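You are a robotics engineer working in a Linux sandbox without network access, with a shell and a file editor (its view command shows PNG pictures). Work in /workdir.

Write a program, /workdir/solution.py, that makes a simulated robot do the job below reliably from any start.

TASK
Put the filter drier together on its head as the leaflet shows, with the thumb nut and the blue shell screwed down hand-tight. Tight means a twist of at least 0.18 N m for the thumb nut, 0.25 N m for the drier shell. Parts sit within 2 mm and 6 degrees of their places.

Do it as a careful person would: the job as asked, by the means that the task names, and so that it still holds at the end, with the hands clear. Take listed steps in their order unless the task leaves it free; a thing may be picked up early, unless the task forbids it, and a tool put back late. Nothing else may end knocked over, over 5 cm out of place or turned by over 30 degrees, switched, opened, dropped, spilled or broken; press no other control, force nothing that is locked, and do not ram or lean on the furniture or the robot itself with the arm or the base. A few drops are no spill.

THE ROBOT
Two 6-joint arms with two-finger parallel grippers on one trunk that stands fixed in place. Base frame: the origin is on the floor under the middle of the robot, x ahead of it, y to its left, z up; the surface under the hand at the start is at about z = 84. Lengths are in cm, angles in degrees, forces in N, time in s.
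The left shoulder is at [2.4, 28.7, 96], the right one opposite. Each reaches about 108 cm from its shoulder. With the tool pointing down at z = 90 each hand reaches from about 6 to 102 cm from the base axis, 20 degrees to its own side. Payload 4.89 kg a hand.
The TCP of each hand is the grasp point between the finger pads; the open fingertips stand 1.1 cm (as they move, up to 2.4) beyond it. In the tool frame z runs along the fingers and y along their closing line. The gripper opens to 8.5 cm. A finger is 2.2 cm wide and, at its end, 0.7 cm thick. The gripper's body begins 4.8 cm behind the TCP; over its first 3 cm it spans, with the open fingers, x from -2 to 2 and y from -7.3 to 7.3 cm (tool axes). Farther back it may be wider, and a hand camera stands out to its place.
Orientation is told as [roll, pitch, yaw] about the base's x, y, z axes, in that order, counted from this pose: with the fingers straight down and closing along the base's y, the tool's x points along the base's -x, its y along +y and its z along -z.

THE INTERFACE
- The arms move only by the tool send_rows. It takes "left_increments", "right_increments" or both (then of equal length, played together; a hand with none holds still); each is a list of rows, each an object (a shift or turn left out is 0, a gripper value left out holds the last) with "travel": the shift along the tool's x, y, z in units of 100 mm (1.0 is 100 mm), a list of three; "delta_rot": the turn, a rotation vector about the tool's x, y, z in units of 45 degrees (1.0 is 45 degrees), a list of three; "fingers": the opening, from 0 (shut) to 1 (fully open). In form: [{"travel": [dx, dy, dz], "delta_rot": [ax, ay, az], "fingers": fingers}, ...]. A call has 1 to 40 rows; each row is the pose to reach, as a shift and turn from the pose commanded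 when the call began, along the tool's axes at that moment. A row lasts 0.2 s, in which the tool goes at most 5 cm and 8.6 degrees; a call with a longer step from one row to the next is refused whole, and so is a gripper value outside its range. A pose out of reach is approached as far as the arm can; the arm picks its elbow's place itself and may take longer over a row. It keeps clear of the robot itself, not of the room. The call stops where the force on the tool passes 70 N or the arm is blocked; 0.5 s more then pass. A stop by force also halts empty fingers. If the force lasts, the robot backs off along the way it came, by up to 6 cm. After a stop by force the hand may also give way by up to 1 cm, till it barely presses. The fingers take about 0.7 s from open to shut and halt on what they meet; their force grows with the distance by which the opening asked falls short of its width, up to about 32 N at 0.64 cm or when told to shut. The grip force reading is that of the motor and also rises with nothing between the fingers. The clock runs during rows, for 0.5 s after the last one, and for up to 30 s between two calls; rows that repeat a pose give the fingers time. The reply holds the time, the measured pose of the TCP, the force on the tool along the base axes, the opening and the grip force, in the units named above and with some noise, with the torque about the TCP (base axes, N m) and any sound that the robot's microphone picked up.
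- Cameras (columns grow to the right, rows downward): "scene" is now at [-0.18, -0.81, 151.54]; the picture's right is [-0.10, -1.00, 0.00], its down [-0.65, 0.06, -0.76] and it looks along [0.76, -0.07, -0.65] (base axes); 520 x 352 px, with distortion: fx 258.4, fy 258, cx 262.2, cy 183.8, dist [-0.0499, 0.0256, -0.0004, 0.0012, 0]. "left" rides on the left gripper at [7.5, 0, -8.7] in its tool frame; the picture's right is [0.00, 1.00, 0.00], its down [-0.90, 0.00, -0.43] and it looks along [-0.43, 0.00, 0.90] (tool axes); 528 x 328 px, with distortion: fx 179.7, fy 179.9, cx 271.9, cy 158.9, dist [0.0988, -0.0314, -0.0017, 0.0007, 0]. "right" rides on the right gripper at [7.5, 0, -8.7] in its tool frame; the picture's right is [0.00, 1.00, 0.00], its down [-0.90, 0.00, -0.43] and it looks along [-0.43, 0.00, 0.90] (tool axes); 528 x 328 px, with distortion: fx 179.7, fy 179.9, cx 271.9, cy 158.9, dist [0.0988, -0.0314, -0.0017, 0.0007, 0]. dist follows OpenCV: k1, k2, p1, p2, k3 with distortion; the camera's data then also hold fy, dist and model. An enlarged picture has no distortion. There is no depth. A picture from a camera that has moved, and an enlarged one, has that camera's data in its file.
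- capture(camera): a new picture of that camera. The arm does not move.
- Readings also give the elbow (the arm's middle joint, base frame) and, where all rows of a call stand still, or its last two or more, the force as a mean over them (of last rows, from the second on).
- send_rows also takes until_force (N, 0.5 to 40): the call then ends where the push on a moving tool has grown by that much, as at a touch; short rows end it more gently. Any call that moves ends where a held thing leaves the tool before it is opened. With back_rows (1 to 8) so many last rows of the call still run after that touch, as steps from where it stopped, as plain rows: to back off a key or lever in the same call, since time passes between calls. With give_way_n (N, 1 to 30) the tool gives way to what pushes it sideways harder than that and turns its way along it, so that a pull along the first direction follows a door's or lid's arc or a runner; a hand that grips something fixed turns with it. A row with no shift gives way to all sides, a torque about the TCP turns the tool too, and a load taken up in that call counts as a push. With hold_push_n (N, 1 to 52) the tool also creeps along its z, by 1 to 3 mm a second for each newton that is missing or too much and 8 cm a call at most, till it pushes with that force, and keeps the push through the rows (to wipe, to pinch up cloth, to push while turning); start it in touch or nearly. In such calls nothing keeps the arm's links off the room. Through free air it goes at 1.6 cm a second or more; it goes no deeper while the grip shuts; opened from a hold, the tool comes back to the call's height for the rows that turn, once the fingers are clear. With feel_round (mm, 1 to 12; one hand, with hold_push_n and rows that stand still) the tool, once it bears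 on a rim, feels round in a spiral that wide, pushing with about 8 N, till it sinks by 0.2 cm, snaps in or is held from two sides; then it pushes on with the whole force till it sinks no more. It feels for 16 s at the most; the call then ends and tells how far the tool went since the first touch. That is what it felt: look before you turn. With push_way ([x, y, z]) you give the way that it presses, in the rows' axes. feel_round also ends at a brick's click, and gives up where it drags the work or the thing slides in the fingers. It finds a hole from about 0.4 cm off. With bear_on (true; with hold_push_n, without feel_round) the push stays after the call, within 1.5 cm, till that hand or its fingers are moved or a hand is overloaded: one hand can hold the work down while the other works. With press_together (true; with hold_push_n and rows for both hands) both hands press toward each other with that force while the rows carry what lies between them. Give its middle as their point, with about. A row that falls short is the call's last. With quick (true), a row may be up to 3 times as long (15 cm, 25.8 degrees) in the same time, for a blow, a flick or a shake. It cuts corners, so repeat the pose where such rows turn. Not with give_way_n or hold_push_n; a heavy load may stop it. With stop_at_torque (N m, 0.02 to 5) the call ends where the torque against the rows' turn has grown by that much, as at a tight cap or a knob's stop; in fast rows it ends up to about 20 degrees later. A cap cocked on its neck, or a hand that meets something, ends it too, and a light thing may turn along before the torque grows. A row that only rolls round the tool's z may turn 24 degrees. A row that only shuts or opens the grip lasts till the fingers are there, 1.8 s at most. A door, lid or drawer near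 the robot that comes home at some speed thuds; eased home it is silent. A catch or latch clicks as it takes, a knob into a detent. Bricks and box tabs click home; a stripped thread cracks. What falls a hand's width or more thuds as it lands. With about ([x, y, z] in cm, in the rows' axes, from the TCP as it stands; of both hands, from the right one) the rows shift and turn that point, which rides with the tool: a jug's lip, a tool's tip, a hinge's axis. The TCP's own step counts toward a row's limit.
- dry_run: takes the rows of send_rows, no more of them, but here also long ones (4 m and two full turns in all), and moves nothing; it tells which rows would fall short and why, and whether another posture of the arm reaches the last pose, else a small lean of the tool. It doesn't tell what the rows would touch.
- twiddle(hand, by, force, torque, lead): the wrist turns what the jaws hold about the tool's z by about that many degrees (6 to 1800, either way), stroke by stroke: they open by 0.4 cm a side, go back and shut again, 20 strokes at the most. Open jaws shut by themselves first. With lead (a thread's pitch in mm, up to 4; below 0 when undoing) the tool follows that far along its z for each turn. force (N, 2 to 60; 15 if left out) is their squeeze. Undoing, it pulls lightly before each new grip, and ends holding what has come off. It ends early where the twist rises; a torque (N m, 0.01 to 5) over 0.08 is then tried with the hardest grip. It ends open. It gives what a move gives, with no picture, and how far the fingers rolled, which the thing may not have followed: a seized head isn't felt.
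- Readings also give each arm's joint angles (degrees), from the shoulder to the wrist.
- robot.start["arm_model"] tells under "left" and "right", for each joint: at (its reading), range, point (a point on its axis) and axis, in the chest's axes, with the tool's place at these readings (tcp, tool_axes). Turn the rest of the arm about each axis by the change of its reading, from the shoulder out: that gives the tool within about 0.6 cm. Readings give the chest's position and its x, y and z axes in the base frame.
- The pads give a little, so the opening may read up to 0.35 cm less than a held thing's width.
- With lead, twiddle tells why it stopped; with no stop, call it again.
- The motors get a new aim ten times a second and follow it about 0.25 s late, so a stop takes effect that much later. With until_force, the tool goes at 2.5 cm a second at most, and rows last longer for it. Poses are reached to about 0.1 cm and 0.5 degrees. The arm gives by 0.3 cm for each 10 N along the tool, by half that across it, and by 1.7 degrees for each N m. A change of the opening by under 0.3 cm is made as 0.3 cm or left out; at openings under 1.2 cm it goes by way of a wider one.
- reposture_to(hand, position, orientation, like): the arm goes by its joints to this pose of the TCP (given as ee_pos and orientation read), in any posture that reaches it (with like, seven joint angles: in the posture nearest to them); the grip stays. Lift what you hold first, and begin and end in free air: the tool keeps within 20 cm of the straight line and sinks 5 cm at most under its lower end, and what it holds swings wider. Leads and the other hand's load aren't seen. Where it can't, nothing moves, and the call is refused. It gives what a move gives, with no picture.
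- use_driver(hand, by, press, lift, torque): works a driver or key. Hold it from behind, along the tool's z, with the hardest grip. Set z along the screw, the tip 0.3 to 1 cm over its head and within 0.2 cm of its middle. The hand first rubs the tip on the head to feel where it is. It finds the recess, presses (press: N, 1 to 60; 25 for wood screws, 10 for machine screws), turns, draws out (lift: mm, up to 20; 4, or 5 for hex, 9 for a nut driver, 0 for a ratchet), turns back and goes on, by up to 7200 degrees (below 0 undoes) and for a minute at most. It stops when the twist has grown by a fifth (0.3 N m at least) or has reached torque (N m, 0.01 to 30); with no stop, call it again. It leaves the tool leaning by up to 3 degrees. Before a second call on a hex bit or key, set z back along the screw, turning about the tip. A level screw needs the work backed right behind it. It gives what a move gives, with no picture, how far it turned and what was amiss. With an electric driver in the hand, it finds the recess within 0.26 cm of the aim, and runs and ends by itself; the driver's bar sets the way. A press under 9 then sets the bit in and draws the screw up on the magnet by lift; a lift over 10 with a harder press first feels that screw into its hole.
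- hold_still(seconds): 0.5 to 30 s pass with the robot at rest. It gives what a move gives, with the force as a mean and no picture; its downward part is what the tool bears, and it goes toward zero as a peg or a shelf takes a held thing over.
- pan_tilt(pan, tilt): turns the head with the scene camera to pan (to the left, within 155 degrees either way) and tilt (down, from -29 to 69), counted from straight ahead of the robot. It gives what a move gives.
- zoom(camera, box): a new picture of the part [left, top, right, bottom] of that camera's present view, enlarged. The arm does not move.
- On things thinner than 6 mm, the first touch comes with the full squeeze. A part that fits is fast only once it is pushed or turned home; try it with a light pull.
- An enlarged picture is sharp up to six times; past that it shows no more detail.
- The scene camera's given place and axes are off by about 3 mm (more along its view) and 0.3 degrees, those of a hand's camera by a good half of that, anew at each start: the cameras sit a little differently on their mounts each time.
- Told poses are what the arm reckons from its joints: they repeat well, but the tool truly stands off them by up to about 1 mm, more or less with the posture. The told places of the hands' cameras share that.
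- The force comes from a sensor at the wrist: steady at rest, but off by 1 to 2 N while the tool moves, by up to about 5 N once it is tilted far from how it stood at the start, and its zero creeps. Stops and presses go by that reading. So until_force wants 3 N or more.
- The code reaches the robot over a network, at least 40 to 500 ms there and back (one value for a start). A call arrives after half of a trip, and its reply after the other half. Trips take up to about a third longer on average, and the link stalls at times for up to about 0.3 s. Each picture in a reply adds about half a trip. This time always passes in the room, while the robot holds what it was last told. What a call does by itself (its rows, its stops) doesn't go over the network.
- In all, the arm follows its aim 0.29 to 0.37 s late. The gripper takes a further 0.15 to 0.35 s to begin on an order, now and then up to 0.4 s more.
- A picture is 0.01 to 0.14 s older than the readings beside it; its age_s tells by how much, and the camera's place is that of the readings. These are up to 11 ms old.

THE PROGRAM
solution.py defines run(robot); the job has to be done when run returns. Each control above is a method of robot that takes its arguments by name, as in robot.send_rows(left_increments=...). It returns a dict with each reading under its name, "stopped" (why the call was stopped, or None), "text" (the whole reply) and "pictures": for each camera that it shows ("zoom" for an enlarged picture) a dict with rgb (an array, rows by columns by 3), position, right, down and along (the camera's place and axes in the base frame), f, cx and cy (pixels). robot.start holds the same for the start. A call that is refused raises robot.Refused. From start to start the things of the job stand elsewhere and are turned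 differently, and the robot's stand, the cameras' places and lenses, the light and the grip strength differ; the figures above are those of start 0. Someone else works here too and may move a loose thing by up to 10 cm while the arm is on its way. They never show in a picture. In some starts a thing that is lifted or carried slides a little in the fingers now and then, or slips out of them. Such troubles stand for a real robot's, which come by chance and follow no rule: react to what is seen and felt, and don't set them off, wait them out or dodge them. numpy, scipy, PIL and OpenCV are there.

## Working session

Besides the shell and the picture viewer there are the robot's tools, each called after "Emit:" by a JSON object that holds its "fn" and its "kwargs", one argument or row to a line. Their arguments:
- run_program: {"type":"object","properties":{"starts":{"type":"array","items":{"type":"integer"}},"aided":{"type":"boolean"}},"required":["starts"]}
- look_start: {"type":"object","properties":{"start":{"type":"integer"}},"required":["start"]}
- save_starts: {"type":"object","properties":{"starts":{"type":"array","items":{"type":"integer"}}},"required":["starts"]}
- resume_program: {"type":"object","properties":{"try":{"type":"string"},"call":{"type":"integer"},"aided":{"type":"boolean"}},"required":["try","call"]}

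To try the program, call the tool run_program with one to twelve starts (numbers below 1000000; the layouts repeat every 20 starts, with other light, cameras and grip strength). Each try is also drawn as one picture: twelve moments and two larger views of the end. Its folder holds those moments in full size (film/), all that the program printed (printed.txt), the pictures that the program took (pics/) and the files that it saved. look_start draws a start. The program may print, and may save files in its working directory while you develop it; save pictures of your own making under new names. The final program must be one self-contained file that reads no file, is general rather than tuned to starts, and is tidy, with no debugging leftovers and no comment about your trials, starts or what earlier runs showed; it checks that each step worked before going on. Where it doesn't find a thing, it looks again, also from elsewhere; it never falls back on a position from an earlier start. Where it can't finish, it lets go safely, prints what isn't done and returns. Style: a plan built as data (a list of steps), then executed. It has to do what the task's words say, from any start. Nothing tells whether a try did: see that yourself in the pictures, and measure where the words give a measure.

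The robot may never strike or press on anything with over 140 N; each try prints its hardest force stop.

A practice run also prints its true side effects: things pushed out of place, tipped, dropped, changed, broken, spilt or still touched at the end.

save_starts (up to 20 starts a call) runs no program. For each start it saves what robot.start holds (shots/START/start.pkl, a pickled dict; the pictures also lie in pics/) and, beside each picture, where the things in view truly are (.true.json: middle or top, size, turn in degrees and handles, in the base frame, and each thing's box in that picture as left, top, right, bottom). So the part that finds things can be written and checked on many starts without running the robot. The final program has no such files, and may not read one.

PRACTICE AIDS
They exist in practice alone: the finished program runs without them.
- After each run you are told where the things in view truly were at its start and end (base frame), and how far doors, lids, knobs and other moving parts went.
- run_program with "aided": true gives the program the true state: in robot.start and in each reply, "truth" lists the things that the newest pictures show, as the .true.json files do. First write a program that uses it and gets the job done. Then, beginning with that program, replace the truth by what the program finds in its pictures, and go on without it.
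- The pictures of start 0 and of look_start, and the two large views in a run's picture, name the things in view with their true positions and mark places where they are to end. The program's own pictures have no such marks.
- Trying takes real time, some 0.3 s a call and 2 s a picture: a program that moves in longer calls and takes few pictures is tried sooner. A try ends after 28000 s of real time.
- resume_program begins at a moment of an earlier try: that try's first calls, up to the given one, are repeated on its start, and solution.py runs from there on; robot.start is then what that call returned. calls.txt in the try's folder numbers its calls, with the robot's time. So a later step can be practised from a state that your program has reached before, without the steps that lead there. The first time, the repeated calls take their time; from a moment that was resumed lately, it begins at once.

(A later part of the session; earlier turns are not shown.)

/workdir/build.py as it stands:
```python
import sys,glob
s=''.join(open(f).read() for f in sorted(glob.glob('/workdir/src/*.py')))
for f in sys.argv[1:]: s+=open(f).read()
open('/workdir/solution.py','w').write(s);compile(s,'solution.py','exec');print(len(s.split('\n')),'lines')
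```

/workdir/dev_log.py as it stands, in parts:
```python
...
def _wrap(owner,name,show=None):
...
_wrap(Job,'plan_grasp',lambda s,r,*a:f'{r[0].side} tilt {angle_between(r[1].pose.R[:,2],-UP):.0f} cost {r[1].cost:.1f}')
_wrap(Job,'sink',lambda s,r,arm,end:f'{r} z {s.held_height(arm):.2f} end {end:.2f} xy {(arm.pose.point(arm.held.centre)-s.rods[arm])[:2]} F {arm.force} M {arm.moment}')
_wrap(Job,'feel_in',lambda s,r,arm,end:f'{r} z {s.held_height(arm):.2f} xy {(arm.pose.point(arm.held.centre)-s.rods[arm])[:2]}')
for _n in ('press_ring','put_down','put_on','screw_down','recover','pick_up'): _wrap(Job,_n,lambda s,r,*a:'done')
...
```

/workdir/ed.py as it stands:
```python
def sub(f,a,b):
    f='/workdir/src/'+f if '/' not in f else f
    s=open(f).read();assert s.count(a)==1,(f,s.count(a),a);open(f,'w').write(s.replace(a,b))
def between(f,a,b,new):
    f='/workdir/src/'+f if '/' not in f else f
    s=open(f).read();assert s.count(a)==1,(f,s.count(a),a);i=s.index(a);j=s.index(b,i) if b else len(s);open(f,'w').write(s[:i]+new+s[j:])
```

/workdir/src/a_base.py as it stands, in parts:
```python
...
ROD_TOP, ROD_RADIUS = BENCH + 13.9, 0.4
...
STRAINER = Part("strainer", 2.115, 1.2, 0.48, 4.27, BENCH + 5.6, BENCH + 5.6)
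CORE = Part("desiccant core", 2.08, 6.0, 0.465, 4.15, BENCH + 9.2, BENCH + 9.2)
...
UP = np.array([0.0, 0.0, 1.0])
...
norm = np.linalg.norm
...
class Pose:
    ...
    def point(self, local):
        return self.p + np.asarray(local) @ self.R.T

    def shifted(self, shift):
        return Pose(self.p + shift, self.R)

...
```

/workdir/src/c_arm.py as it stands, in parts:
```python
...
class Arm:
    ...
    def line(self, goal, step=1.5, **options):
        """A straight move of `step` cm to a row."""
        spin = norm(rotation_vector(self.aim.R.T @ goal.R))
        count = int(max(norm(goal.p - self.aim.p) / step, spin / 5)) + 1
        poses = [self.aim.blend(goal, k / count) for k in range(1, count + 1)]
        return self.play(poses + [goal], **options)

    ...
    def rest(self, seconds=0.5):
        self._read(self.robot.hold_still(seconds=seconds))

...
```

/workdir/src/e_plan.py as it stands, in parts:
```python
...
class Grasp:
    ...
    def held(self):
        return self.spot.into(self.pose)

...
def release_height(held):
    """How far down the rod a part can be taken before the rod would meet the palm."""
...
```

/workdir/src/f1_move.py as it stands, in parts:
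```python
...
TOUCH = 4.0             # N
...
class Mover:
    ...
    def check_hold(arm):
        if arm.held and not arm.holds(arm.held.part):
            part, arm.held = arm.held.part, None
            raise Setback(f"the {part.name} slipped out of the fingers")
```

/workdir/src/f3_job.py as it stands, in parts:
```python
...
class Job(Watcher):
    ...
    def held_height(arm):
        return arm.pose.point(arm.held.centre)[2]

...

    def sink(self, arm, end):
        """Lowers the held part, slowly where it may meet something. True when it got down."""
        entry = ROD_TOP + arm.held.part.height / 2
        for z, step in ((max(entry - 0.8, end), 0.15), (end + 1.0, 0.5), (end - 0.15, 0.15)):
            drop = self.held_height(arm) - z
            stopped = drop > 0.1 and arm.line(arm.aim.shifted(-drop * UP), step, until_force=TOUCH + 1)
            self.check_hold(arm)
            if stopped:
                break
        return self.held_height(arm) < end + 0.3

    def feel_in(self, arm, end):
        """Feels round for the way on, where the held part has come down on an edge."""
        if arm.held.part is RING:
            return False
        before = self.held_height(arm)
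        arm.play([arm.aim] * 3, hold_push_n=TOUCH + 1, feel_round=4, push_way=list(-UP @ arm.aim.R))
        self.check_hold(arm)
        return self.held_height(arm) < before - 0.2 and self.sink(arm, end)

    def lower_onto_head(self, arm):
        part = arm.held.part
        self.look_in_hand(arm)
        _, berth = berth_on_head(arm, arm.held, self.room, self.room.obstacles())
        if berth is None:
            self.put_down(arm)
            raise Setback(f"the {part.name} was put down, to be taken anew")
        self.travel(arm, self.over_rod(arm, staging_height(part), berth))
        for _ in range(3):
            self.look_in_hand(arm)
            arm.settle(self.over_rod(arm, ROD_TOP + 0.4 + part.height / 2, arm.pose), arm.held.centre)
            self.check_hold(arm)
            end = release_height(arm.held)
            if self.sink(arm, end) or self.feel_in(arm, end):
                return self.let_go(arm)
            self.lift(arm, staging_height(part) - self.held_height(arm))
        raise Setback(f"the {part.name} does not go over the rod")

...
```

```bash
cd /workdir && cat src/d1_outline.py src/d2_fit.py src/d3_find.py; cat dlog.py x_ring.py; ls runs
```

```text
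# ---------------------------------------------------------------- outlines
# An outline is a set of curves (..., curve, point, xyz) with weights, as seen from `eye`.
# `t` runs along each curve from -1 to 1; the first four curves border on the background.
# Centres and axes may be whole arrays of guesses.

COARSE, FINE = (np.linspace(-1, 1, 2 * count + 1)[1::2] for count in (11, 41))
PORTS = PORT_CIRCLE * heading(np.arange(30, 390, 60))


def dot(a, b):
    return np.sum(a * b, -1, keepdims=True)


def drum_outline(part, centre, axis, eye, t):
    along = dot(eye - centre, axis)
    radial = eye - centre - along * axis
    u = unit(radial)
    frame = np.stack([u, np.cross(axis, u), axis], -2)
    edge = np.arccos(part.radius / np.maximum(norm(radial, axis=-1, keepdims=True), part.radius))
    near, half = np.where(along > 0, 1.0, -1.0), part.height / 2
    facing, sided = abs(along) > half + 0.3, edge > 0.1
    ends = [(part.radius, near * half), (part.radius, -near * half)]
    levels, wall, bore = half * t, part.radius, 2.0 * facing
    if part is SHELL:
        ends = [(np.where(z > 0, SHELL_WALL, r), np.minimum(z, half - SHELL_DOME)) for r, z in ends]
        levels = (half - SHELL_DOME / 2) * t - SHELL_DOME / 2
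        wall, bore = np.where(levels < SHELL_COLLAR - half, part.radius, SHELL_WALL), facing & (near < 0)
    curves = [(*ends[0], np.pi + (np.pi - edge) * t, facing), (*ends[1], edge * t, 0.7), (wall, levels, edge, sided),
              (wall, levels, -edge, sided), (*ends[0], edge * t, 1.0), (part.bore, near * half, np.pi * t, bore)]
    shape = along.shape[:-1] + t.shape
    radius, level, angle, weight = (np.stack([np.broadcast_to(value, shape) for value in values], -2)
                                    for values in zip(*curves))
    local = np.stack([radius * np.cos(angle), radius * np.sin(angle), level], -1)
    return centre[..., None, None, :] + local @ frame[..., None, :, :], weight


def ring_outline(centre, axis, eye, t):
    centre, axis = centre[..., None, None, :], axis[..., None, None, :]
    u = unit(np.cross(axis, eye - centre + [0.01, 0, 0]))
    v = np.cross(axis, u)
    angle = np.pi * (t + np.array([[0], [2]]))[..., None] / 2
    cord = centre + (RING.radius - RING_CORD) * (np.cos(angle) * u + np.sin(angle) * v)
    side = RING_CORD * unit(np.cross(np.cos(angle) * v - np.sin(angle) * u, eye - cord))
    return np.concatenate([cord + side, cord - side], -3), 1.0


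def fixture_outline(part, centre, axis, t):
    def circle(radius, z, middle=np.zeros(3)):
        return middle + (z - BENCH) * UP + radius * heading(180 * t)

    def lines(x, y, z):
        return [np.c_[x * t, np.full_like(t, side), np.full_like(t, z - BENCH)] for side in (-y, y)]

    def rectangle(x, y, z):
        return lines(x, y, z) + [line[:, [1, 0, 2]] for line in lines(y, x, z)]

    if part is PORT:
        curves = [circle(PORT_RADIUS, BOSS_TOP)]
    elif part is HEAD:
        curves = rectangle(*PLATE_HALF, PLATE_TOP) + [circle(PORT_RADIUS, BOSS_TOP, port) for port in PORTS]
        curves += [circle(BOSS_RADIUS, BOSS_TOP - 0.1), circle(SHOULDER_RADIUS, SHOULDER_TOP - 0.15)]
    else:
        curves = rectangle(STAND_HALF, STAND_HALF, STAND_TOP)
        curves += [line for y in RAIL_SIDES for line in lines(STAND_HALF, y, RAIL_TOP)]
    frame = np.stack([axis, np.cross(UP, axis), np.broadcast_to(UP, axis.shape)], -2)
    return centre[..., None, None, :] + np.array(curves) @ frame[..., None, :, :], 1.0


def outline(part, centre, axis, eye, t):
    centre, axis = np.broadcast_arrays(centre, axis)
    if part in PARTS:
        return ring_outline(centre, axis, eye, t) if part is RING else drum_outline(part, centre, axis, eye, t)
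    return fixture_outline(part, centre, axis, t)


# ---------------------------------------------------------------- fitting outlines to pictures

CHANNELS = np.array([[1 / 3, 1 / 3, 1 / 3], [2.5, -2.5, 0], [0.5, 0.5, -1]], np.float32)
FAINT_EDGE = 0.12       # a step in log colour that counts half
score_of = attrgetter("score")


def blurred(image, sigma):
    return cv2.GaussianBlur(image, (0, 0), max(sigma, 0.3)).reshape(image.shape)


def colour_key(logs, part):
    """From 0 to 1 for each pixel, how plainly it has the thing's colour."""
    red, green, blue = np.moveaxis(logs, -1, 0)
    if part is RING:
        key = (green - np.maximum(red, blue) - 0.08) / 0.35
    elif part is STAND:
        key = np.minimum(0.6 - abs(red - blue), np.median(green) - green) / 0.3
    else:
        key = (blue - red - 0.25) / 0.4
    return np.clip(key, 0, 1)


class Sight:
    """A picture, searched for one thing. `blockers` are spheres that stand in the way."""

    def __init__(self, view, part, blockers=()):
        self.view, self.part, self.blockers = view, part, np.reshape(blockers, (-1, 4))
        logs = np.log(view.rgb + 12)
        self.key = colour_key(logs, part)
        self.image = 0.5 * self.key[..., None] if part is RING else logs @ CHANNELS.T
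        self.fields = {}

    def field(self, sigma):
        """For each pixel: the edge's doubled angle, as cosine and sine times its strength, and the strength."""
        sigma = 2 ** (round(2 * np.log2(max(sigma, 1.0))) / 2)
        if sigma not in self.fields:
            gy, gx = np.gradient(blurred(self.image, sigma) * np.float32(2.5 * sigma), axis=(0, 1))
            self.fields[sigma] = np.concatenate([dot(gx, gx) - dot(gy, gy), 2 * dot(gx, gy),
                                                 dot(gx, gx) + dot(gy, gy)], -1)
        return self.fields[sigma]

    def trace(self, centre, axis, t=FINE):
        """Points of the outline, their pixels, the normals there and the weights."""
        curves, weight = outline(self.part, centre, axis, self.view.place, t)
        pixels = self.view.project(curves)
        tangent = np.gradient(pixels, axis=-2)
        weight = weight * norm(tangent, axis=-1)
        normals = unit(tangent)[..., ::-1] * [1, -1]
        lead = curves.shape[:-3]
        return (curves.reshape(*lead, -1, 3), pixels.reshape(*lead, -1, 2), normals.reshape(*lead, -1, 2),
                weight.reshape(*lead, -1))

    def unblocked(self, points):
        rays, offsets = points - self.view.place, self.blockers[:, :3] - self.view.place
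        depth = unit(rays) @ offsets.T
        inside = self.blockers[:, 3] ** 2 - np.sum(offsets ** 2, -1) + depth ** 2
        entry = depth - np.sqrt(abs(inside))
        return ~np.any((inside > 0) & (entry > 3) & (entry < norm(rays, axis=-1)[:, None]), -1)

    def response(self, pixels, normals, sigma):
        """How well the edges at the pixels lie square to the normals, and how strong they are."""
        field = self.view.sample(pixels, self.field(sigma))
        x, y = normals[..., 0], normals[..., 1]
        return field[..., 0] * (x * x - y * y) + field[..., 1] * 2 * x * y, field[..., 2]

    def match(self, centre, axis, blur):
        """From 0 to 1, how much of the outline lies within about `blur` cm of a fitting edge."""
        single = centre.ndim == 1
        points, pixels, normals, weight = self.trace(centre, axis, FINE if single else COARSE)
        aligned, strength = self.response(pixels, normals, blur * self.view.scale(points.reshape(-1, 3).mean(0)))
        seen = self.view.shows(pixels) & (self.unblocked(points) if single else True)
        total = np.maximum(np.sum(weight * seen, -1), 0.6 * np.sum(weight, -1)) + 1e-6
        return np.sum(weight * seen * aligned / (strength + FAINT_EDGE ** 2), -1) / total

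    def cover(self, centre, axis):
        """From 0 to 1, how much more of the thing's colour lies inside the outline than around it."""
        _, pixels, _, weight = self.trace(centre, axis, COARSE)
        pixels, weight = pixels[..., :4 * len(COARSE), :], weight[..., :4 * len(COARSE)]
        middle = pixels.mean(-2, keepdims=True)
        step = sum(np.sign(1 - size) * self.view.sample(middle + size * (pixels - middle), self.key)
                   for size in (0.8, 0.92, 1.08, 1.2)) / 2
        return np.maximum(np.sum(weight * step * self.view.shows(pixels), -1) / (np.sum(weight, -1) + 1e-6), 0)

    def nearest_edges(self, spot, reach):
        """For each point of the outline: its normal, the likeliest edge along it, a weight and the scale."""
        points, pixels, normals, weight = self.trace(spot.centre, spot.axis)
        scale = self.view.scale(points.mean(0))
        steps = np.linspace(-1, 1, 21) * max(reach * scale, 2.5)
        aligned = self.response(pixels[:, None] + steps[:, None] * normals[:, None], normals[:, None], steps[-1] / 8)[0]
        profile = np.sqrt(np.maximum(aligned, 0))
        before, middle, after = profile[:, :-2], profile[:, 1:-1], profile[:, 2:]
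        merit = ((middle > before) & (middle >= after)) * middle / (middle + 2 * FAINT_EDGE)
        merit *= np.exp(-(steps[1:-1] / steps[-1]) ** 2)
        pick = np.arange(len(points)), merit.argmax(1)
        between = (after - before)[pick] / np.maximum(2 * (2 * middle - before - after)[pick], 1e-6)
        offset = steps[1:-1][pick[1]] + np.clip(between, -0.5, 0.5) * (steps[1] - steps[0])
        weight = np.sqrt(weight) * merit[pick] ** 2 * self.view.shows(pixels, 3) * self.unblocked(points)
        return normals, pixels + offset[:, None] * normals, weight, np.full(len(points), steps[-1])

    def pixels(self, centre, axis):
        return self.trace(centre, axis)[1]


class Sights(list):
    """Several pictures of one thing, fitted together."""

    def match(self, centre, axis, blur):
        return np.mean([sight.match(centre, axis, blur) for sight in self], 0)

    def nearest_edges(self, spot, reach):
        return map(np.concatenate, zip(*(sight.nearest_edges(spot, reach) for sight in self)))

    def pixels(self, centre, axis):
        return np.concatenate([sight.pixels(centre, axis) for sight in self], -2)


def freedom(shift, spin=(0, 0, 0), axes=np.eye(3)):
    """How far a thing may be off a guess: cm along and degrees about the given axes."""
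    spread = np.kron(np.eye(2), axes) * np.r_[shift, spin]
    return spread[:, np.r_[shift, spin] > 0]


def varied(spot, spread, amounts):
    change = amounts @ spread.T
    spin = Rotation.from_rotvec(change[..., 3:], degrees=True)
    return spot.centre + change[..., :3], spin.apply(spot.axis)


def fit(sight, guess, spread, reach=0.5, start=0.0):
    """Draws the guess's outline onto the edges within `reach` cm, moving it only as `spread` allows."""
    count = spread.shape[1]
    amounts, probes = start + np.zeros(count), np.vstack([np.zeros(count), 0.01 * np.eye(count)])
    for span in np.geomspace(reach, 0.08, 7):
        centres, axes = varied(guess, spread, amounts + probes)
        normals, edges, weight, limit = sight.nearest_edges(Spot(guess.part, centres[0], axes[0]), span)
        misses = np.sum((sight.pixels(centres, axes) - edges) * normals, -1)
        miss, slope, step = misses[0], (misses[1:] - misses[0]).T / 0.01, np.zeros(count)
        for _ in range(6):
            trust = 0.1 * weight / (1 + (4 * (miss + slope @ step) / limit) ** 2)
            step = -np.linalg.solve(slope.T * trust @ slope + np.eye(count), slope.T @ (trust * miss) + amounts)
        amounts = amounts + step
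    centre, axis = varied(guess, spread, amounts)
    return Spot(guess.part, centre, axis, sight.match(centre, axis, 0.05))


def best_guesses(rate, centres, axes, apart, count):
    """Indices of the few guesses that are rated best, no two of them alike."""
    scores = np.concatenate([rate(centres[k:k + 2000], axes[k:k + 2000])
                             for k in range(0, len(centres), 2000)] + [np.zeros(0)])
    best = []
    while len(best) < count and scores.max(initial=0) > 0:
        k = scores.argmax()
        best.append(k)
        scores[(norm(centres - centres[k], axis=1) < apart) & (axes @ axes[k] > 0.9)] = 0
    return best


def locate(sight, guess, spread, tries=3000):
    """Searches all round a guess, then fits."""
    amounts = qmc.Halton(spread.shape[1], scramble=False).random(tries) * 4 - 2
    best = best_guesses(partial(sight.match, blur=0.15), *varied(guess, spread, amounts), 0.6, 3)
    return max((fit(sight, guess, spread, 0.45, start) for start in [0.0, *amounts[best]]), key=score_of)


# ---------------------------------------------------------------- finding things

def see_ports(view, head):
    """Which of the boss's holes a picture shows whole, and their pixels."""
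    head = locate(Sight(view, HEAD), head, freedom((0.8, 0.8, 0.15), (0, 0, 2)))
    sight = Sight(view, PORT, beads(at_height(head.centre, BOSS_TOP), at_height(head.centre, ROD_TOP), 0.45))
    seen = {}
    for index, port in enumerate(PORTS @ turn(UP, bearing(head.axis)).T):
        spot = fit(sight, Spot(PORT, head.centre + port, head.axis), freedom((0.1, 0.1, 0)), 0.12)
        if spot.score > 0.8 and sight.unblocked(sight.trace(spot.centre, spot.axis)[0]).all():
            seen[index] = view.project(spot.centre + (BOSS_TOP - BENCH) * UP)
    return seen


def solve_mount(views, head):
    """The correction of a hand camera's mount, and the head's middle, on which its pictures agree; or None."""
    sightings = [(view, seen) for view in views if len(seen := see_ports(view, head)) >= 3]
    if len(sightings) < 3:
        return None

    def misses(x):
        ports = at_height(head.centre[:2] + x[6:8], BOSS_TOP) + PORTS @ turn(UP, bearing(head.axis) + x[8]).T
        pixels = [(view.remounted(x[:6]).project(ports[list(seen)]) - list(seen.values())).ravel()
                  for view, seen in sightings]
        return np.concatenate(pixels + [x[:6] / 0.2])
    result = least_squares(misses, np.zeros(9), loss="soft_l1")
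    return (result.x[:6], head.centre + np.r_[result.x[6:8], 0]) if np.median(abs(result.fun)) < 1.5 else None


def disc(radius):
    return cv2.getStructuringElement(cv2.MORPH_ELLIPSE, (2 * int(radius) + 1,) * 2)


def resting_ways(part, fallen):
    """(height of the middle, axis) for the ways in which a thing may rest."""
    if part in (HEAD, STAND):
        return [(BENCH, axis) for axis in heading(np.arange(-90, 90, 10))]
    if part is RING:
        return [(BENCH + RING_CORD if fallen else RAIL_TOP + RING_CORD, UP)]
    if (part is SHELL) == fallen:
        return [(BENCH + part.height / 2, UP)]
    return [(BENCH + part.radius, axis) for axis in heading(np.arange(0, 360 if part is SHELL else 180, 10))]


def on_bench(spot, shift, spin=8):
    """The freedom of a thing that rests as the spot says."""
    return freedom((shift, shift, 0.03), (0, 0, spin * spot.lying))


def seat_freedom(part):
    return freedom((0.15, 0.15, 0.5), (7, 7, 0)) if part is RING else freedom((0.1, 0.1, 0.5), (0.7, 0.7, 0))


def search(sight, middle, half, fallen=False):
    """Fits of a thing's outline at the most promising places within a rectangle of the bench."""
    view, part = sight.view, sight.part
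    by_colour = part in (HEAD, STAND, SHELL)
    step, rate = (0.8, sight.cover) if by_colour else (0.4, partial(sight.match, blur=0.2))
    signs = cv2.blur(sight.key, (9, 9)) > 0.6 if by_colour else sight.field(2.0)[..., 2] > (2 * FAINT_EDGE) ** 2
    near = cv2.dilate(signs.astype(np.float32), np.ones((int(1.5 * part.radius * view.scale(middle)),) * 2))
    if part is RING:
        near = cv2.dilate(near, disc(view.scale(middle)))
    cells, centres, axes = slab(middle, 0, half, step), [], []
    for z, axis in resting_ways(part, fallen):
        places = cells + (z - BENCH) * UP
        pixels = view.project(places)
        centres.append(places[view.shows(pixels) & (view.sample(pixels, near) > 0.5)])
        axes.append(np.broadcast_to(axis, centres[-1].shape))
    centres, axes = np.vstack(centres), np.vstack(axes)
    found = []
    for k in best_guesses(rate, centres, axes, 2.5 * step, 8):
        guess = Spot(part, centres[k], axes[k])
        spot = locate(sight, guess, on_bench(guess, 0.7 * step, 5), 400)
        if part in (STAND, SHELL):
            spot.score = np.sqrt(max(spot.score, 0) * sight.cover(spot.centre, spot.axis))
        found.append(spot)
    return found


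def hollowness(sight, shell):
    """Above 0 where the end that is taken for the shell's mouth has an inner rim, and is darker within it."""
    shell = locate(sight, shell, on_bench(shell, 0.4, 3))
    end, view = shell.centre - shell.axis * SHELL.height / 2, sight.view
    _, pixels, normals, _ = sight.trace(shell.centre, shell.axis)
    aligned, strength = sight.response(pixels[-len(FINE):], normals[-len(FINE):], 1.0)
    rim, within = (view.sample(view.project(end + radius * spokes(shell.axis, 48)), view.rgb)[:, 2] + 5
                   for radius in (SHELL.bore + 0.2, SHELL.bore - 0.35))
    signs = np.mean(aligned / (strength + FAINT_EDGE ** 2)) + np.median(np.log(rim / within))
    return (signs - 0.9) * np.clip(unit(end - view.place) @ shell.axis / 0.35, 0, 1)


def find_clutter(view, head, kit):
    """Points through all that may stand on the bench besides the kit (a list of point sets)."""
    logs = np.log(blurred(view.rgb, 0.7) + 12)
    scale, near = view.scale(head), view.project(slab(head, 0, (18, 24), 1.0))
    warm, light = logs[..., 0] - logs[..., 2], logs.mean(-1)
    dark = light < np.median(view.sample(near, light)) - 0.5
    wood = ~dark & (warm > 0.6 * np.median(view.sample(near, warm)))
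    known = np.zeros(wood.shape, np.uint8)
    for points in kit:
        cv2.fillConvexPoly(known, cv2.convexHull(view.project(points).astype(np.int32)), 1)
    known = cv2.dilate(known, disc(1.3 * scale)) > 0
    marked = (dark | (Sight(view, HEAD).field(1.0)[..., 2] > 0.1)) & ~known
    other = ~wood & ~known & (cv2.dilate(marked.astype(np.uint8), disc(3.5 * scale)) > 0)
    other = cv2.morphologyEx(other.astype(np.float32), cv2.MORPH_OPEN, disc(1))
    other = cv2.morphologyEx(other, cv2.MORPH_CLOSE, disc(2.5 * scale))

    cells = slab(head + [8, 0, 0], 0, (42, 66), 1.5)
    pixels = view.project(cells)
    bare = cv2.erode(wood.astype(np.float32), disc(1.5 * scale))
    top = cv2.convexHull(cells[view.shows(pixels) & (view.sample(pixels, bare) > 0.5), :2].astype(np.float32))
    cells = cells[[cv2.pointPolygonTest(top, cell, False) >= 0 for cell in cells[:, :2].tolist()]]
    columns = cells[:, None] + np.arange(0.5, 31, 1.5)[:, None] * UP
    return columns[np.logical_and.accumulate(view.sample(view.project(columns), other) > 0.5, axis=1)]
import pickle,cv2,numpy as np,glob
def load(run):
    d=pickle.load(open(f'/workdir/runs/{run}/log.pkl','rb'))
    for e in d['log']:
        e['pic']=dict(e['meta'],rgb=cv2.imdecode(e['png'],-1))
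    return d
def mont(ims,out,cols=3,scale=1.0,labels=None):
    ims=[cv2.resize(np.clip(np.asarray(i),0,255).astype(np.uint8),None,fx=scale,fy=scale,interpolation=cv2.INTER_AREA if scale<1 else cv2.INTER_LINEAR) for i in ims]
    ims=[np.dstack([i]*3) if i.ndim==2 else i for i in ims]
    h=max(i.shape[0] for i in ims);w=max(i.shape[1] for i in ims);rows=-(-len(ims)//cols)
    M=np.zeros((rows*h,cols*w,3),np.uint8)
    for k,i in enumerate(ims):
        y,x=k//cols*h,k%cols*w;M[y:y+i.shape[0],x:x+i.shape[1]]=i
        if labels:
            cv2.putText(M,str(labels[k]),(x+3,y+13),0,.42,(0,0,0),3);cv2.putText(M,str(labels[k]),(x+3,y+13),0,.42,(255,255,0),1)
    cv2.imwrite('/workdir/v/'+out,M[...,::-1])
def prog():
    import types
    m=types.ModuleType('sol');import sys;sys.modules['sol']=m
    exec(compile(''.join(open(f).read() for f in sorted(glob.glob('/workdir/src/*.py'))),'sol','exec'),m.__dict__);return m
def draw(sight,spot,gamma=.7,color=(255,0,255),im=None):
    im=(255*(sight.view.rgb/255)**gamma).astype(np.uint8).copy() if im is None else im
    pts,px,n,w=sight.trace(spot.centre,spot.axis);u=sight.unblocked(pts)
    for p,a,b in zip(px,w,u):
        if a>0 and np.all(abs(p)<5000): cv2.circle(im,tuple(int(round(v*16)) for v in p),20,color if b else (0,255,255),-1,cv2.LINE_AA,4)
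    return im
RUNS=['012_start0']+[f'013_start{s}' for s in range(1,11)]
np.set_printoptions(suppress=True,precision=2,linewidth=170)
def setup(S,e):
    """view, arm pose, opening and a Room as they were at a logged picture"""
    v=S.View(e['pic']).remounted(e['mount']);r=S.Room()
    for p in S.PARTS+(S.HEAD,S.STAND):
        if p.name in e['spots']: r.spots[p]=S.Spot(p,*e['spots'][p.name])
    if e['cam']=='scene': return v,None,r,r.blockers
    p,R,op,held=e['arms'][e['cam']];pose=S.Pose(p,R)
    return v,pose,r,lambda part:np.vstack([r.blockers(part),S.placed(pose,S.hand_spheres(op))])

def _dev(robot):
    global by_the_cord,places_to_put_down
    j=Job(robot);j.find_head();j.survey(STAND,*PARTS);j.calibrate();btc=by_the_cord;ptp=places_to_put_down
    def trial(name,flat=False):
        global places_to_put_down
        _p('== TRIAL',name)
        try:
            spot=j.room.spots.get(RING) or j.find(RING)
            arm=j.pick_up(spot);j.look_in_hand(arm)
            arm.line(arm.aim.shifted([0,3,3]),3);arm.line(arm.aim.shifted([0,-3,-3]),3);j.check_hold(arm);j.look_in_hand(arm)
            places_to_put_down=(lambda part,room,ob:[Spot(RING,at_height(room.head+[-14,-1,0],BENCH+1.0),UP)]) if flat else ptp
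            j.put_down(arm);places_to_put_down=ptp
            j.disturbed.add(RING);j.find(RING)
        except Setback as e:
            j.disturbed.add(RING);j.recover();j.room.spots.pop(RING,None)
    for bias in (0,.25,-.25,.15):
        by_the_cord=lambda side,flip,lean,depth,radius=2.58:btc(side,flip,lean,depth,radius+bias)
        trial(f'stand bias {bias}',bias==.15)
    by_the_cord=btc
    for k in range(4): trial(f'flat {k}',k<3)
    j.put_on(RING)
    def giving(part,off):
        arm=j.pick_up(j.find(part));j.look_in_hand(arm)
        _,berth=berth_on_head(arm,arm.held,j.room,j.room.obstacles())
        j.travel(arm,j.over_rod(arm,staging_height(part),berth));j.look_in_hand(arm)
        for give in (None,2):
            entry=ROD_TOP+part.height/2
            arm.settle(j.over_rod(arm,entry+.4,arm.pose),arm.held.centre);_p('== free',arm.force,arm.moment)
            arm.line(arm.aim.shifted(-1.4*UP),.15,until_force=5);arm.line(arm.aim.shifted(off));_p('   in',j.held_height(arm),arm.force,arm.moment)
            end=release_height(arm.held);R0=arm.pose.R
            st=arm.line(arm.aim.shifted((end+.3-j.held_height(arm))*UP),.5,until_force=5,**({'give_way_n':give} if give else {}))
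            _p('   give',give,st,'z',j.held_height(arm),'end',end,'xy',(arm.pose.point(arm.held.centre)-j.rods[arm])[:2],arm.force,arm.moment,'turn',rotation_vector(R0.T@arm.pose.R))
            if not give: j.lift(arm,staging_height(part)-j.held_height(arm))
        j.let_go(arm);j.inspect(part);j.fitted.add(part)
    for part,off in ((STRAINER,[.2,0,0]),(CORE,[.15,.1,0])):
        for _ in range(3):
            try: giving(part,off);break
            except Setback: j.recover()
002_start1
003_start1
004_start1
005_start1
006_start1
007_start1
008_start1
009_start1
010_start1
011_start0
012_start0
013_start1
013_start10
013_start2
013_start3
013_start4
013_start5
013_start6
013_start7
013_start8
013_start9
014_start1
015_start11
015_start12
015_start2
015_start3
015_start5
015_start6
015_start8
015_start9
016_start9
017_start6
```

```bash
cd /workdir && grep -A40 "== free" runs/017_start6/detail.txt | grep -v "pick_out\|: done" | cut -c1-200 | head -50; grep -h "sink" runs/015_*/detail.txt | cut -c1-170 | head -70
```

```text
== free [ 0.9 -0.2 -0.7] [0.04 0.09 0.03]
   in 97.4197917147759 [-5.2  0.1  0.2] [-0.03  0.22  0.02]
      [321 t=600] send_rows: stopped in row 13 (right hand): the force on the tool changed by as much as
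   give None stopped in row 13 (right hand): the force on the tool changed by as much as was asked; the commanded pose now lies on the row's line, as far along as the tool got z 91.6597774563027 end 9
== free [ 0.8  0.  -0.3] [0.   0.12 0.02]
   in 97.49729864093695 [-3.3  0.3  0.2] [-0.05  0.11  0.  ]
   give 2 None z 91.64854199238451 end 91.29030673888204 xy [ 0.07 -0.01] [-3.4 -0.4  1.5] [-0.02  0.18  0.02] turn [ 0.  -0.1  0. ]
328-331 t=619 inspect strainer: [69.93 -8.02 89.74] tilt 0 az 14 sc 0.84 | err [-0.07 -0.02  0.14] tilt 0 yaw -154.0
331-339 t=624 find core: [ 54.62 -12.87  87.  ] tilt 0 az 0 sc 0.67 | err [-0.08  0.13  0.  ] tilt 0 yaw -172.0
339-339 t=624 plan_grasp core: left tilt 0 cost 0.0
341-342 t=639 look_at l core: [ 54.62 -12.94  87.  ] tilt 0 az 0 sc 0.77 | err [-0.08  0.06 -0.  ] tilt 0 yaw -172.0
350-351 t=653 look_in_hand l: [ 54.63 -12.89  91.04] tilt 0 az 98 sc 0.84 | err [-0.07  0.01  0.04] tilt 0 yaw -171.0 open 4.16
352-353 t=657 look_in_hand l: [ 69.97  -8.03 103.27] tilt 1 az 119 sc 0.79 | err [-0.03 -0.03 -0.03] tilt 0 yaw -157.0 open 4.16
== free [ 0.1 -0.8 -0.2] [0.09 0.02 0.  ]
   in 99.89742768552355 [-2.6 -2.   0.1] [-0.01  0.15 -0.02]
      [358 t=666] send_rows: stopped in row 8 (left hand): the force on the tool changed by as much as w
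   give None stopped in row 8 (left hand): the force on the tool changed by as much as was asked; the commanded pose now lies on the row's line, as far along as the tool got z 97.23737189705292 end 93
== free [ 0.  -0.7 -0.6] [0.09 0.01 0.  ]
   in 99.88742013309646 [-1.1 -1.  -0.3] [0.06 0.04 0.  ]
      [365 t=679] send_rows: stopped in row 9 (left hand): the force on the tool changed by as much as w
   give 2 stopped in row 9 (left hand): the force on the tool changed by as much as was asked; the commanded pose now lies on the row's line, as far along as the tool got z 96.54745991477458 end 93.2 
367-370 t=686 inspect core: [69.97 -7.93 93.35] tilt 0 az -26 sc 0.71 | err [-0.13  0.07  0.15] tilt 0 yaw -153.0
calls 370 cpu 110
66-69 t=142 sink r: True z 89.22 end 89.35 xy [0.01 0.  ]
133-136 t=297 sink l: True z 91.09 end 91.27 xy [ 0.04 -0.02]
163-166 t=355 sink l: False z 93.51 end 93.20 xy [0.01 0.01]
172-175 t=376 sink l: True z 93.18 end 93.20 xy [-0.    0.02]
204-205 t=426 sink r: False z 98.28 end 97.60 xy [0.03 0.02]
206-207 t=431 sink r: True z 97.60 end 97.60 xy [-0.02  0.02]
253-256 t=682 sink r: True z 94.15 end 94.00 xy [ 0.01 -0.07]
65-68 t=148 sink r: True z 89.14 end 89.35 xy [ 0.08 -0.01]
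108-111 t=247 sink r: False z 90.03 end 89.60 xy [-0.01 -0.01]
117-119 t=279 sink r: False z 92.79 end 89.60 xy [-0.03 -0.03]
120-120 t=304 sink r: True z 89.45 end 89.60 xy [0.05 0.03]
149-152 t=365 sink l: True z 93.13 end 93.20 xy [-0.01 -0.  ]
228-230 t=531 sink r: True z 97.57 end 97.60 xy [0.02 0.03]
279-282 t=795 sink l: True z 94.06 end 94.00 xy [-0.01  0.02]
64-67 t=144 sink r: True z 89.23 end 89.35 xy [ 0.02 -0.1 ]
94-97 t=207 sink r: True z 89.73 end 89.60 xy [-0.02 -0.03]
126-129 t=268 sink r: True z 93.12 end 93.20 xy [-0.04 -0.05]
158-160 t=321 sink l: True z 97.68 end 97.60 xy [-0.    0.01]
208-211 t=578 sink l: True z 94.16 end 94.00 xy [-0.09  0.04]
116-119 t=252 sink l: True z 89.30 end 89.35 xy [0.04 0.01]
157-160 t=340 sink r: True z 91.06 end 91.18 xy [0.06 0.  ]
188-191 t=398 sink l: True z 93.13 end 93.20 xy [0.02 0.01]
220-221 t=449 sink r: False z 98.27 end 97.60 xy [0.   0.05]
222-223 t=455 sink r: True z 97.59 end 97.60 xy [-0.02  0.02]
65-68 t=140 sink r: True z 89.29 end 89.35 xy [0.08 0.02]
95-98 t=199 sink r: True z 91.13 end 91.28 xy [-0.03  0.01]
124-127 t=253 sink r: True z 93.21 end 93.20 xy [0.01 0.02]
156-158 t=304 sink r: True z 97.60 end 97.60 xy [ 0.01 -0.03]
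209-212 t=561 sink r: True z 94.06 end 94.00 xy [ 0.   -0.02]
63-66 t=131 sink r: True z 89.26 end 89.35 xy [ 0.08 -0.03]
93-96 t=190 sink r: True z 91.17 end 91.29 xy [0.04 0.02]
138-141 t=278 sink r: True z 93.24 end 93.20 xy [0.04 0.02]
168-170 t=327 sink r: True z 97.58 end 97.60 xy [0.   0.03]
223-226 t=592 sink r: True z 94.20 end 94.00 xy [-0.07 -0.01]
66-69 t=143 sink r: True z 89.20 end 89.35 xy [0.01 0.07]
98-101 t=208 sink l: True z 89.68 end 89.60 xy [0.01 0.03]
126-129 t=266 sink l: True z 93.24 end 93.20 xy [0.05 0.01]
156-157 t=316 sink l: True z 97.66 end 97.60 xy [ 0.07 -0.  ]
206-209 t=569 sink r: True z 94.11 end 94.00 xy [-0.06  0.05]
```

```bash
cd /workdir && cat > /tmp/e.py <<'EOF'
import sys; sys.path.insert(0,'/workdir')
from ed import *
between('f3_job.py','    def sink(self, arm, end):','    def feel_in(','''    def lower_to(self, arm, z, step, free):
        """Lowers the held part, yielding where the rod pushes it aside; `free` is the force read in the air."""
        for _ in range(4):
            drop = self.held_height(arm) - z
            stopped = drop > 0.1 and arm.line(arm.aim.shifted(-drop * UP), step, until_force=TOUCH + 1)
            self.check_hold(arm)
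            if not stopped:
                return True
            arm.rest()
            aside = (arm.force - free) * [1, 1, 0]
            if norm(aside) < 1.5:
                break
            arm.line(arm.aim.shifted(min(0.025, 0.15 / norm(aside)) * aside))
        return False

    def sink(self, arm, end, free):
        """Takes the held part down the rod, slowly where it may meet something. True when it can be let go."""
        part = arm.held.part
        for z, step in ((max(ROD_TOP + part.height / 2 - 0.8, end), 0.15), (end + 1.0, 0.5), (end - 0.15, 0.15)):
            if not self.lower_to(arm, z, step, free):
                break
        return self.held_height(arm) < end + (1.5 if part in (STRAINER, CORE) else 0.3)

''')
sub('f3_job.py','def feel_in(self, arm, end):','def feel_in(self, arm, end, free):')
sub('f3_job.py','and self.sink(arm, end)\n','and self.sink(arm, end, free)\n')
sub('f3_job.py','''            end = release_height(arm.held)
            if self.sink(arm, end) or self.feel_in(arm, end):''','''            end, free = release_height(arm.held), arm.force
            if self.sink(arm, end, free) or self.feel_in(arm, end, free):''')
sub('./dev_log.py',"_wrap(Job,'sink',lambda s,r,arm,end:f'{r} z {s.held_height(arm):.2f} end {end:.2f} xy {(arm.pose.point(arm.held.centre)-s.rods[arm])[:2]} F {arm.force} M {arm.moment}')","_wrap(Job,'sink',lambda s,r,arm,end,free:f'{r} z {s.held_height(arm):.2f} end {end:.2f} xy {(arm.pose.point(arm.held.centre)-s.rods[arm])[:2]} F {arm.force-free} M {arm.moment}')")
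sub('./dev_log.py',"_wrap(Job,'feel_in',lambda s,r,arm,end:","_wrap(Job,'feel_in',lambda s,r,arm,end,free:")
EOF
python3 /tmp/e.py && python3 build.py dev_log.py
```

```text
1755 lines
```

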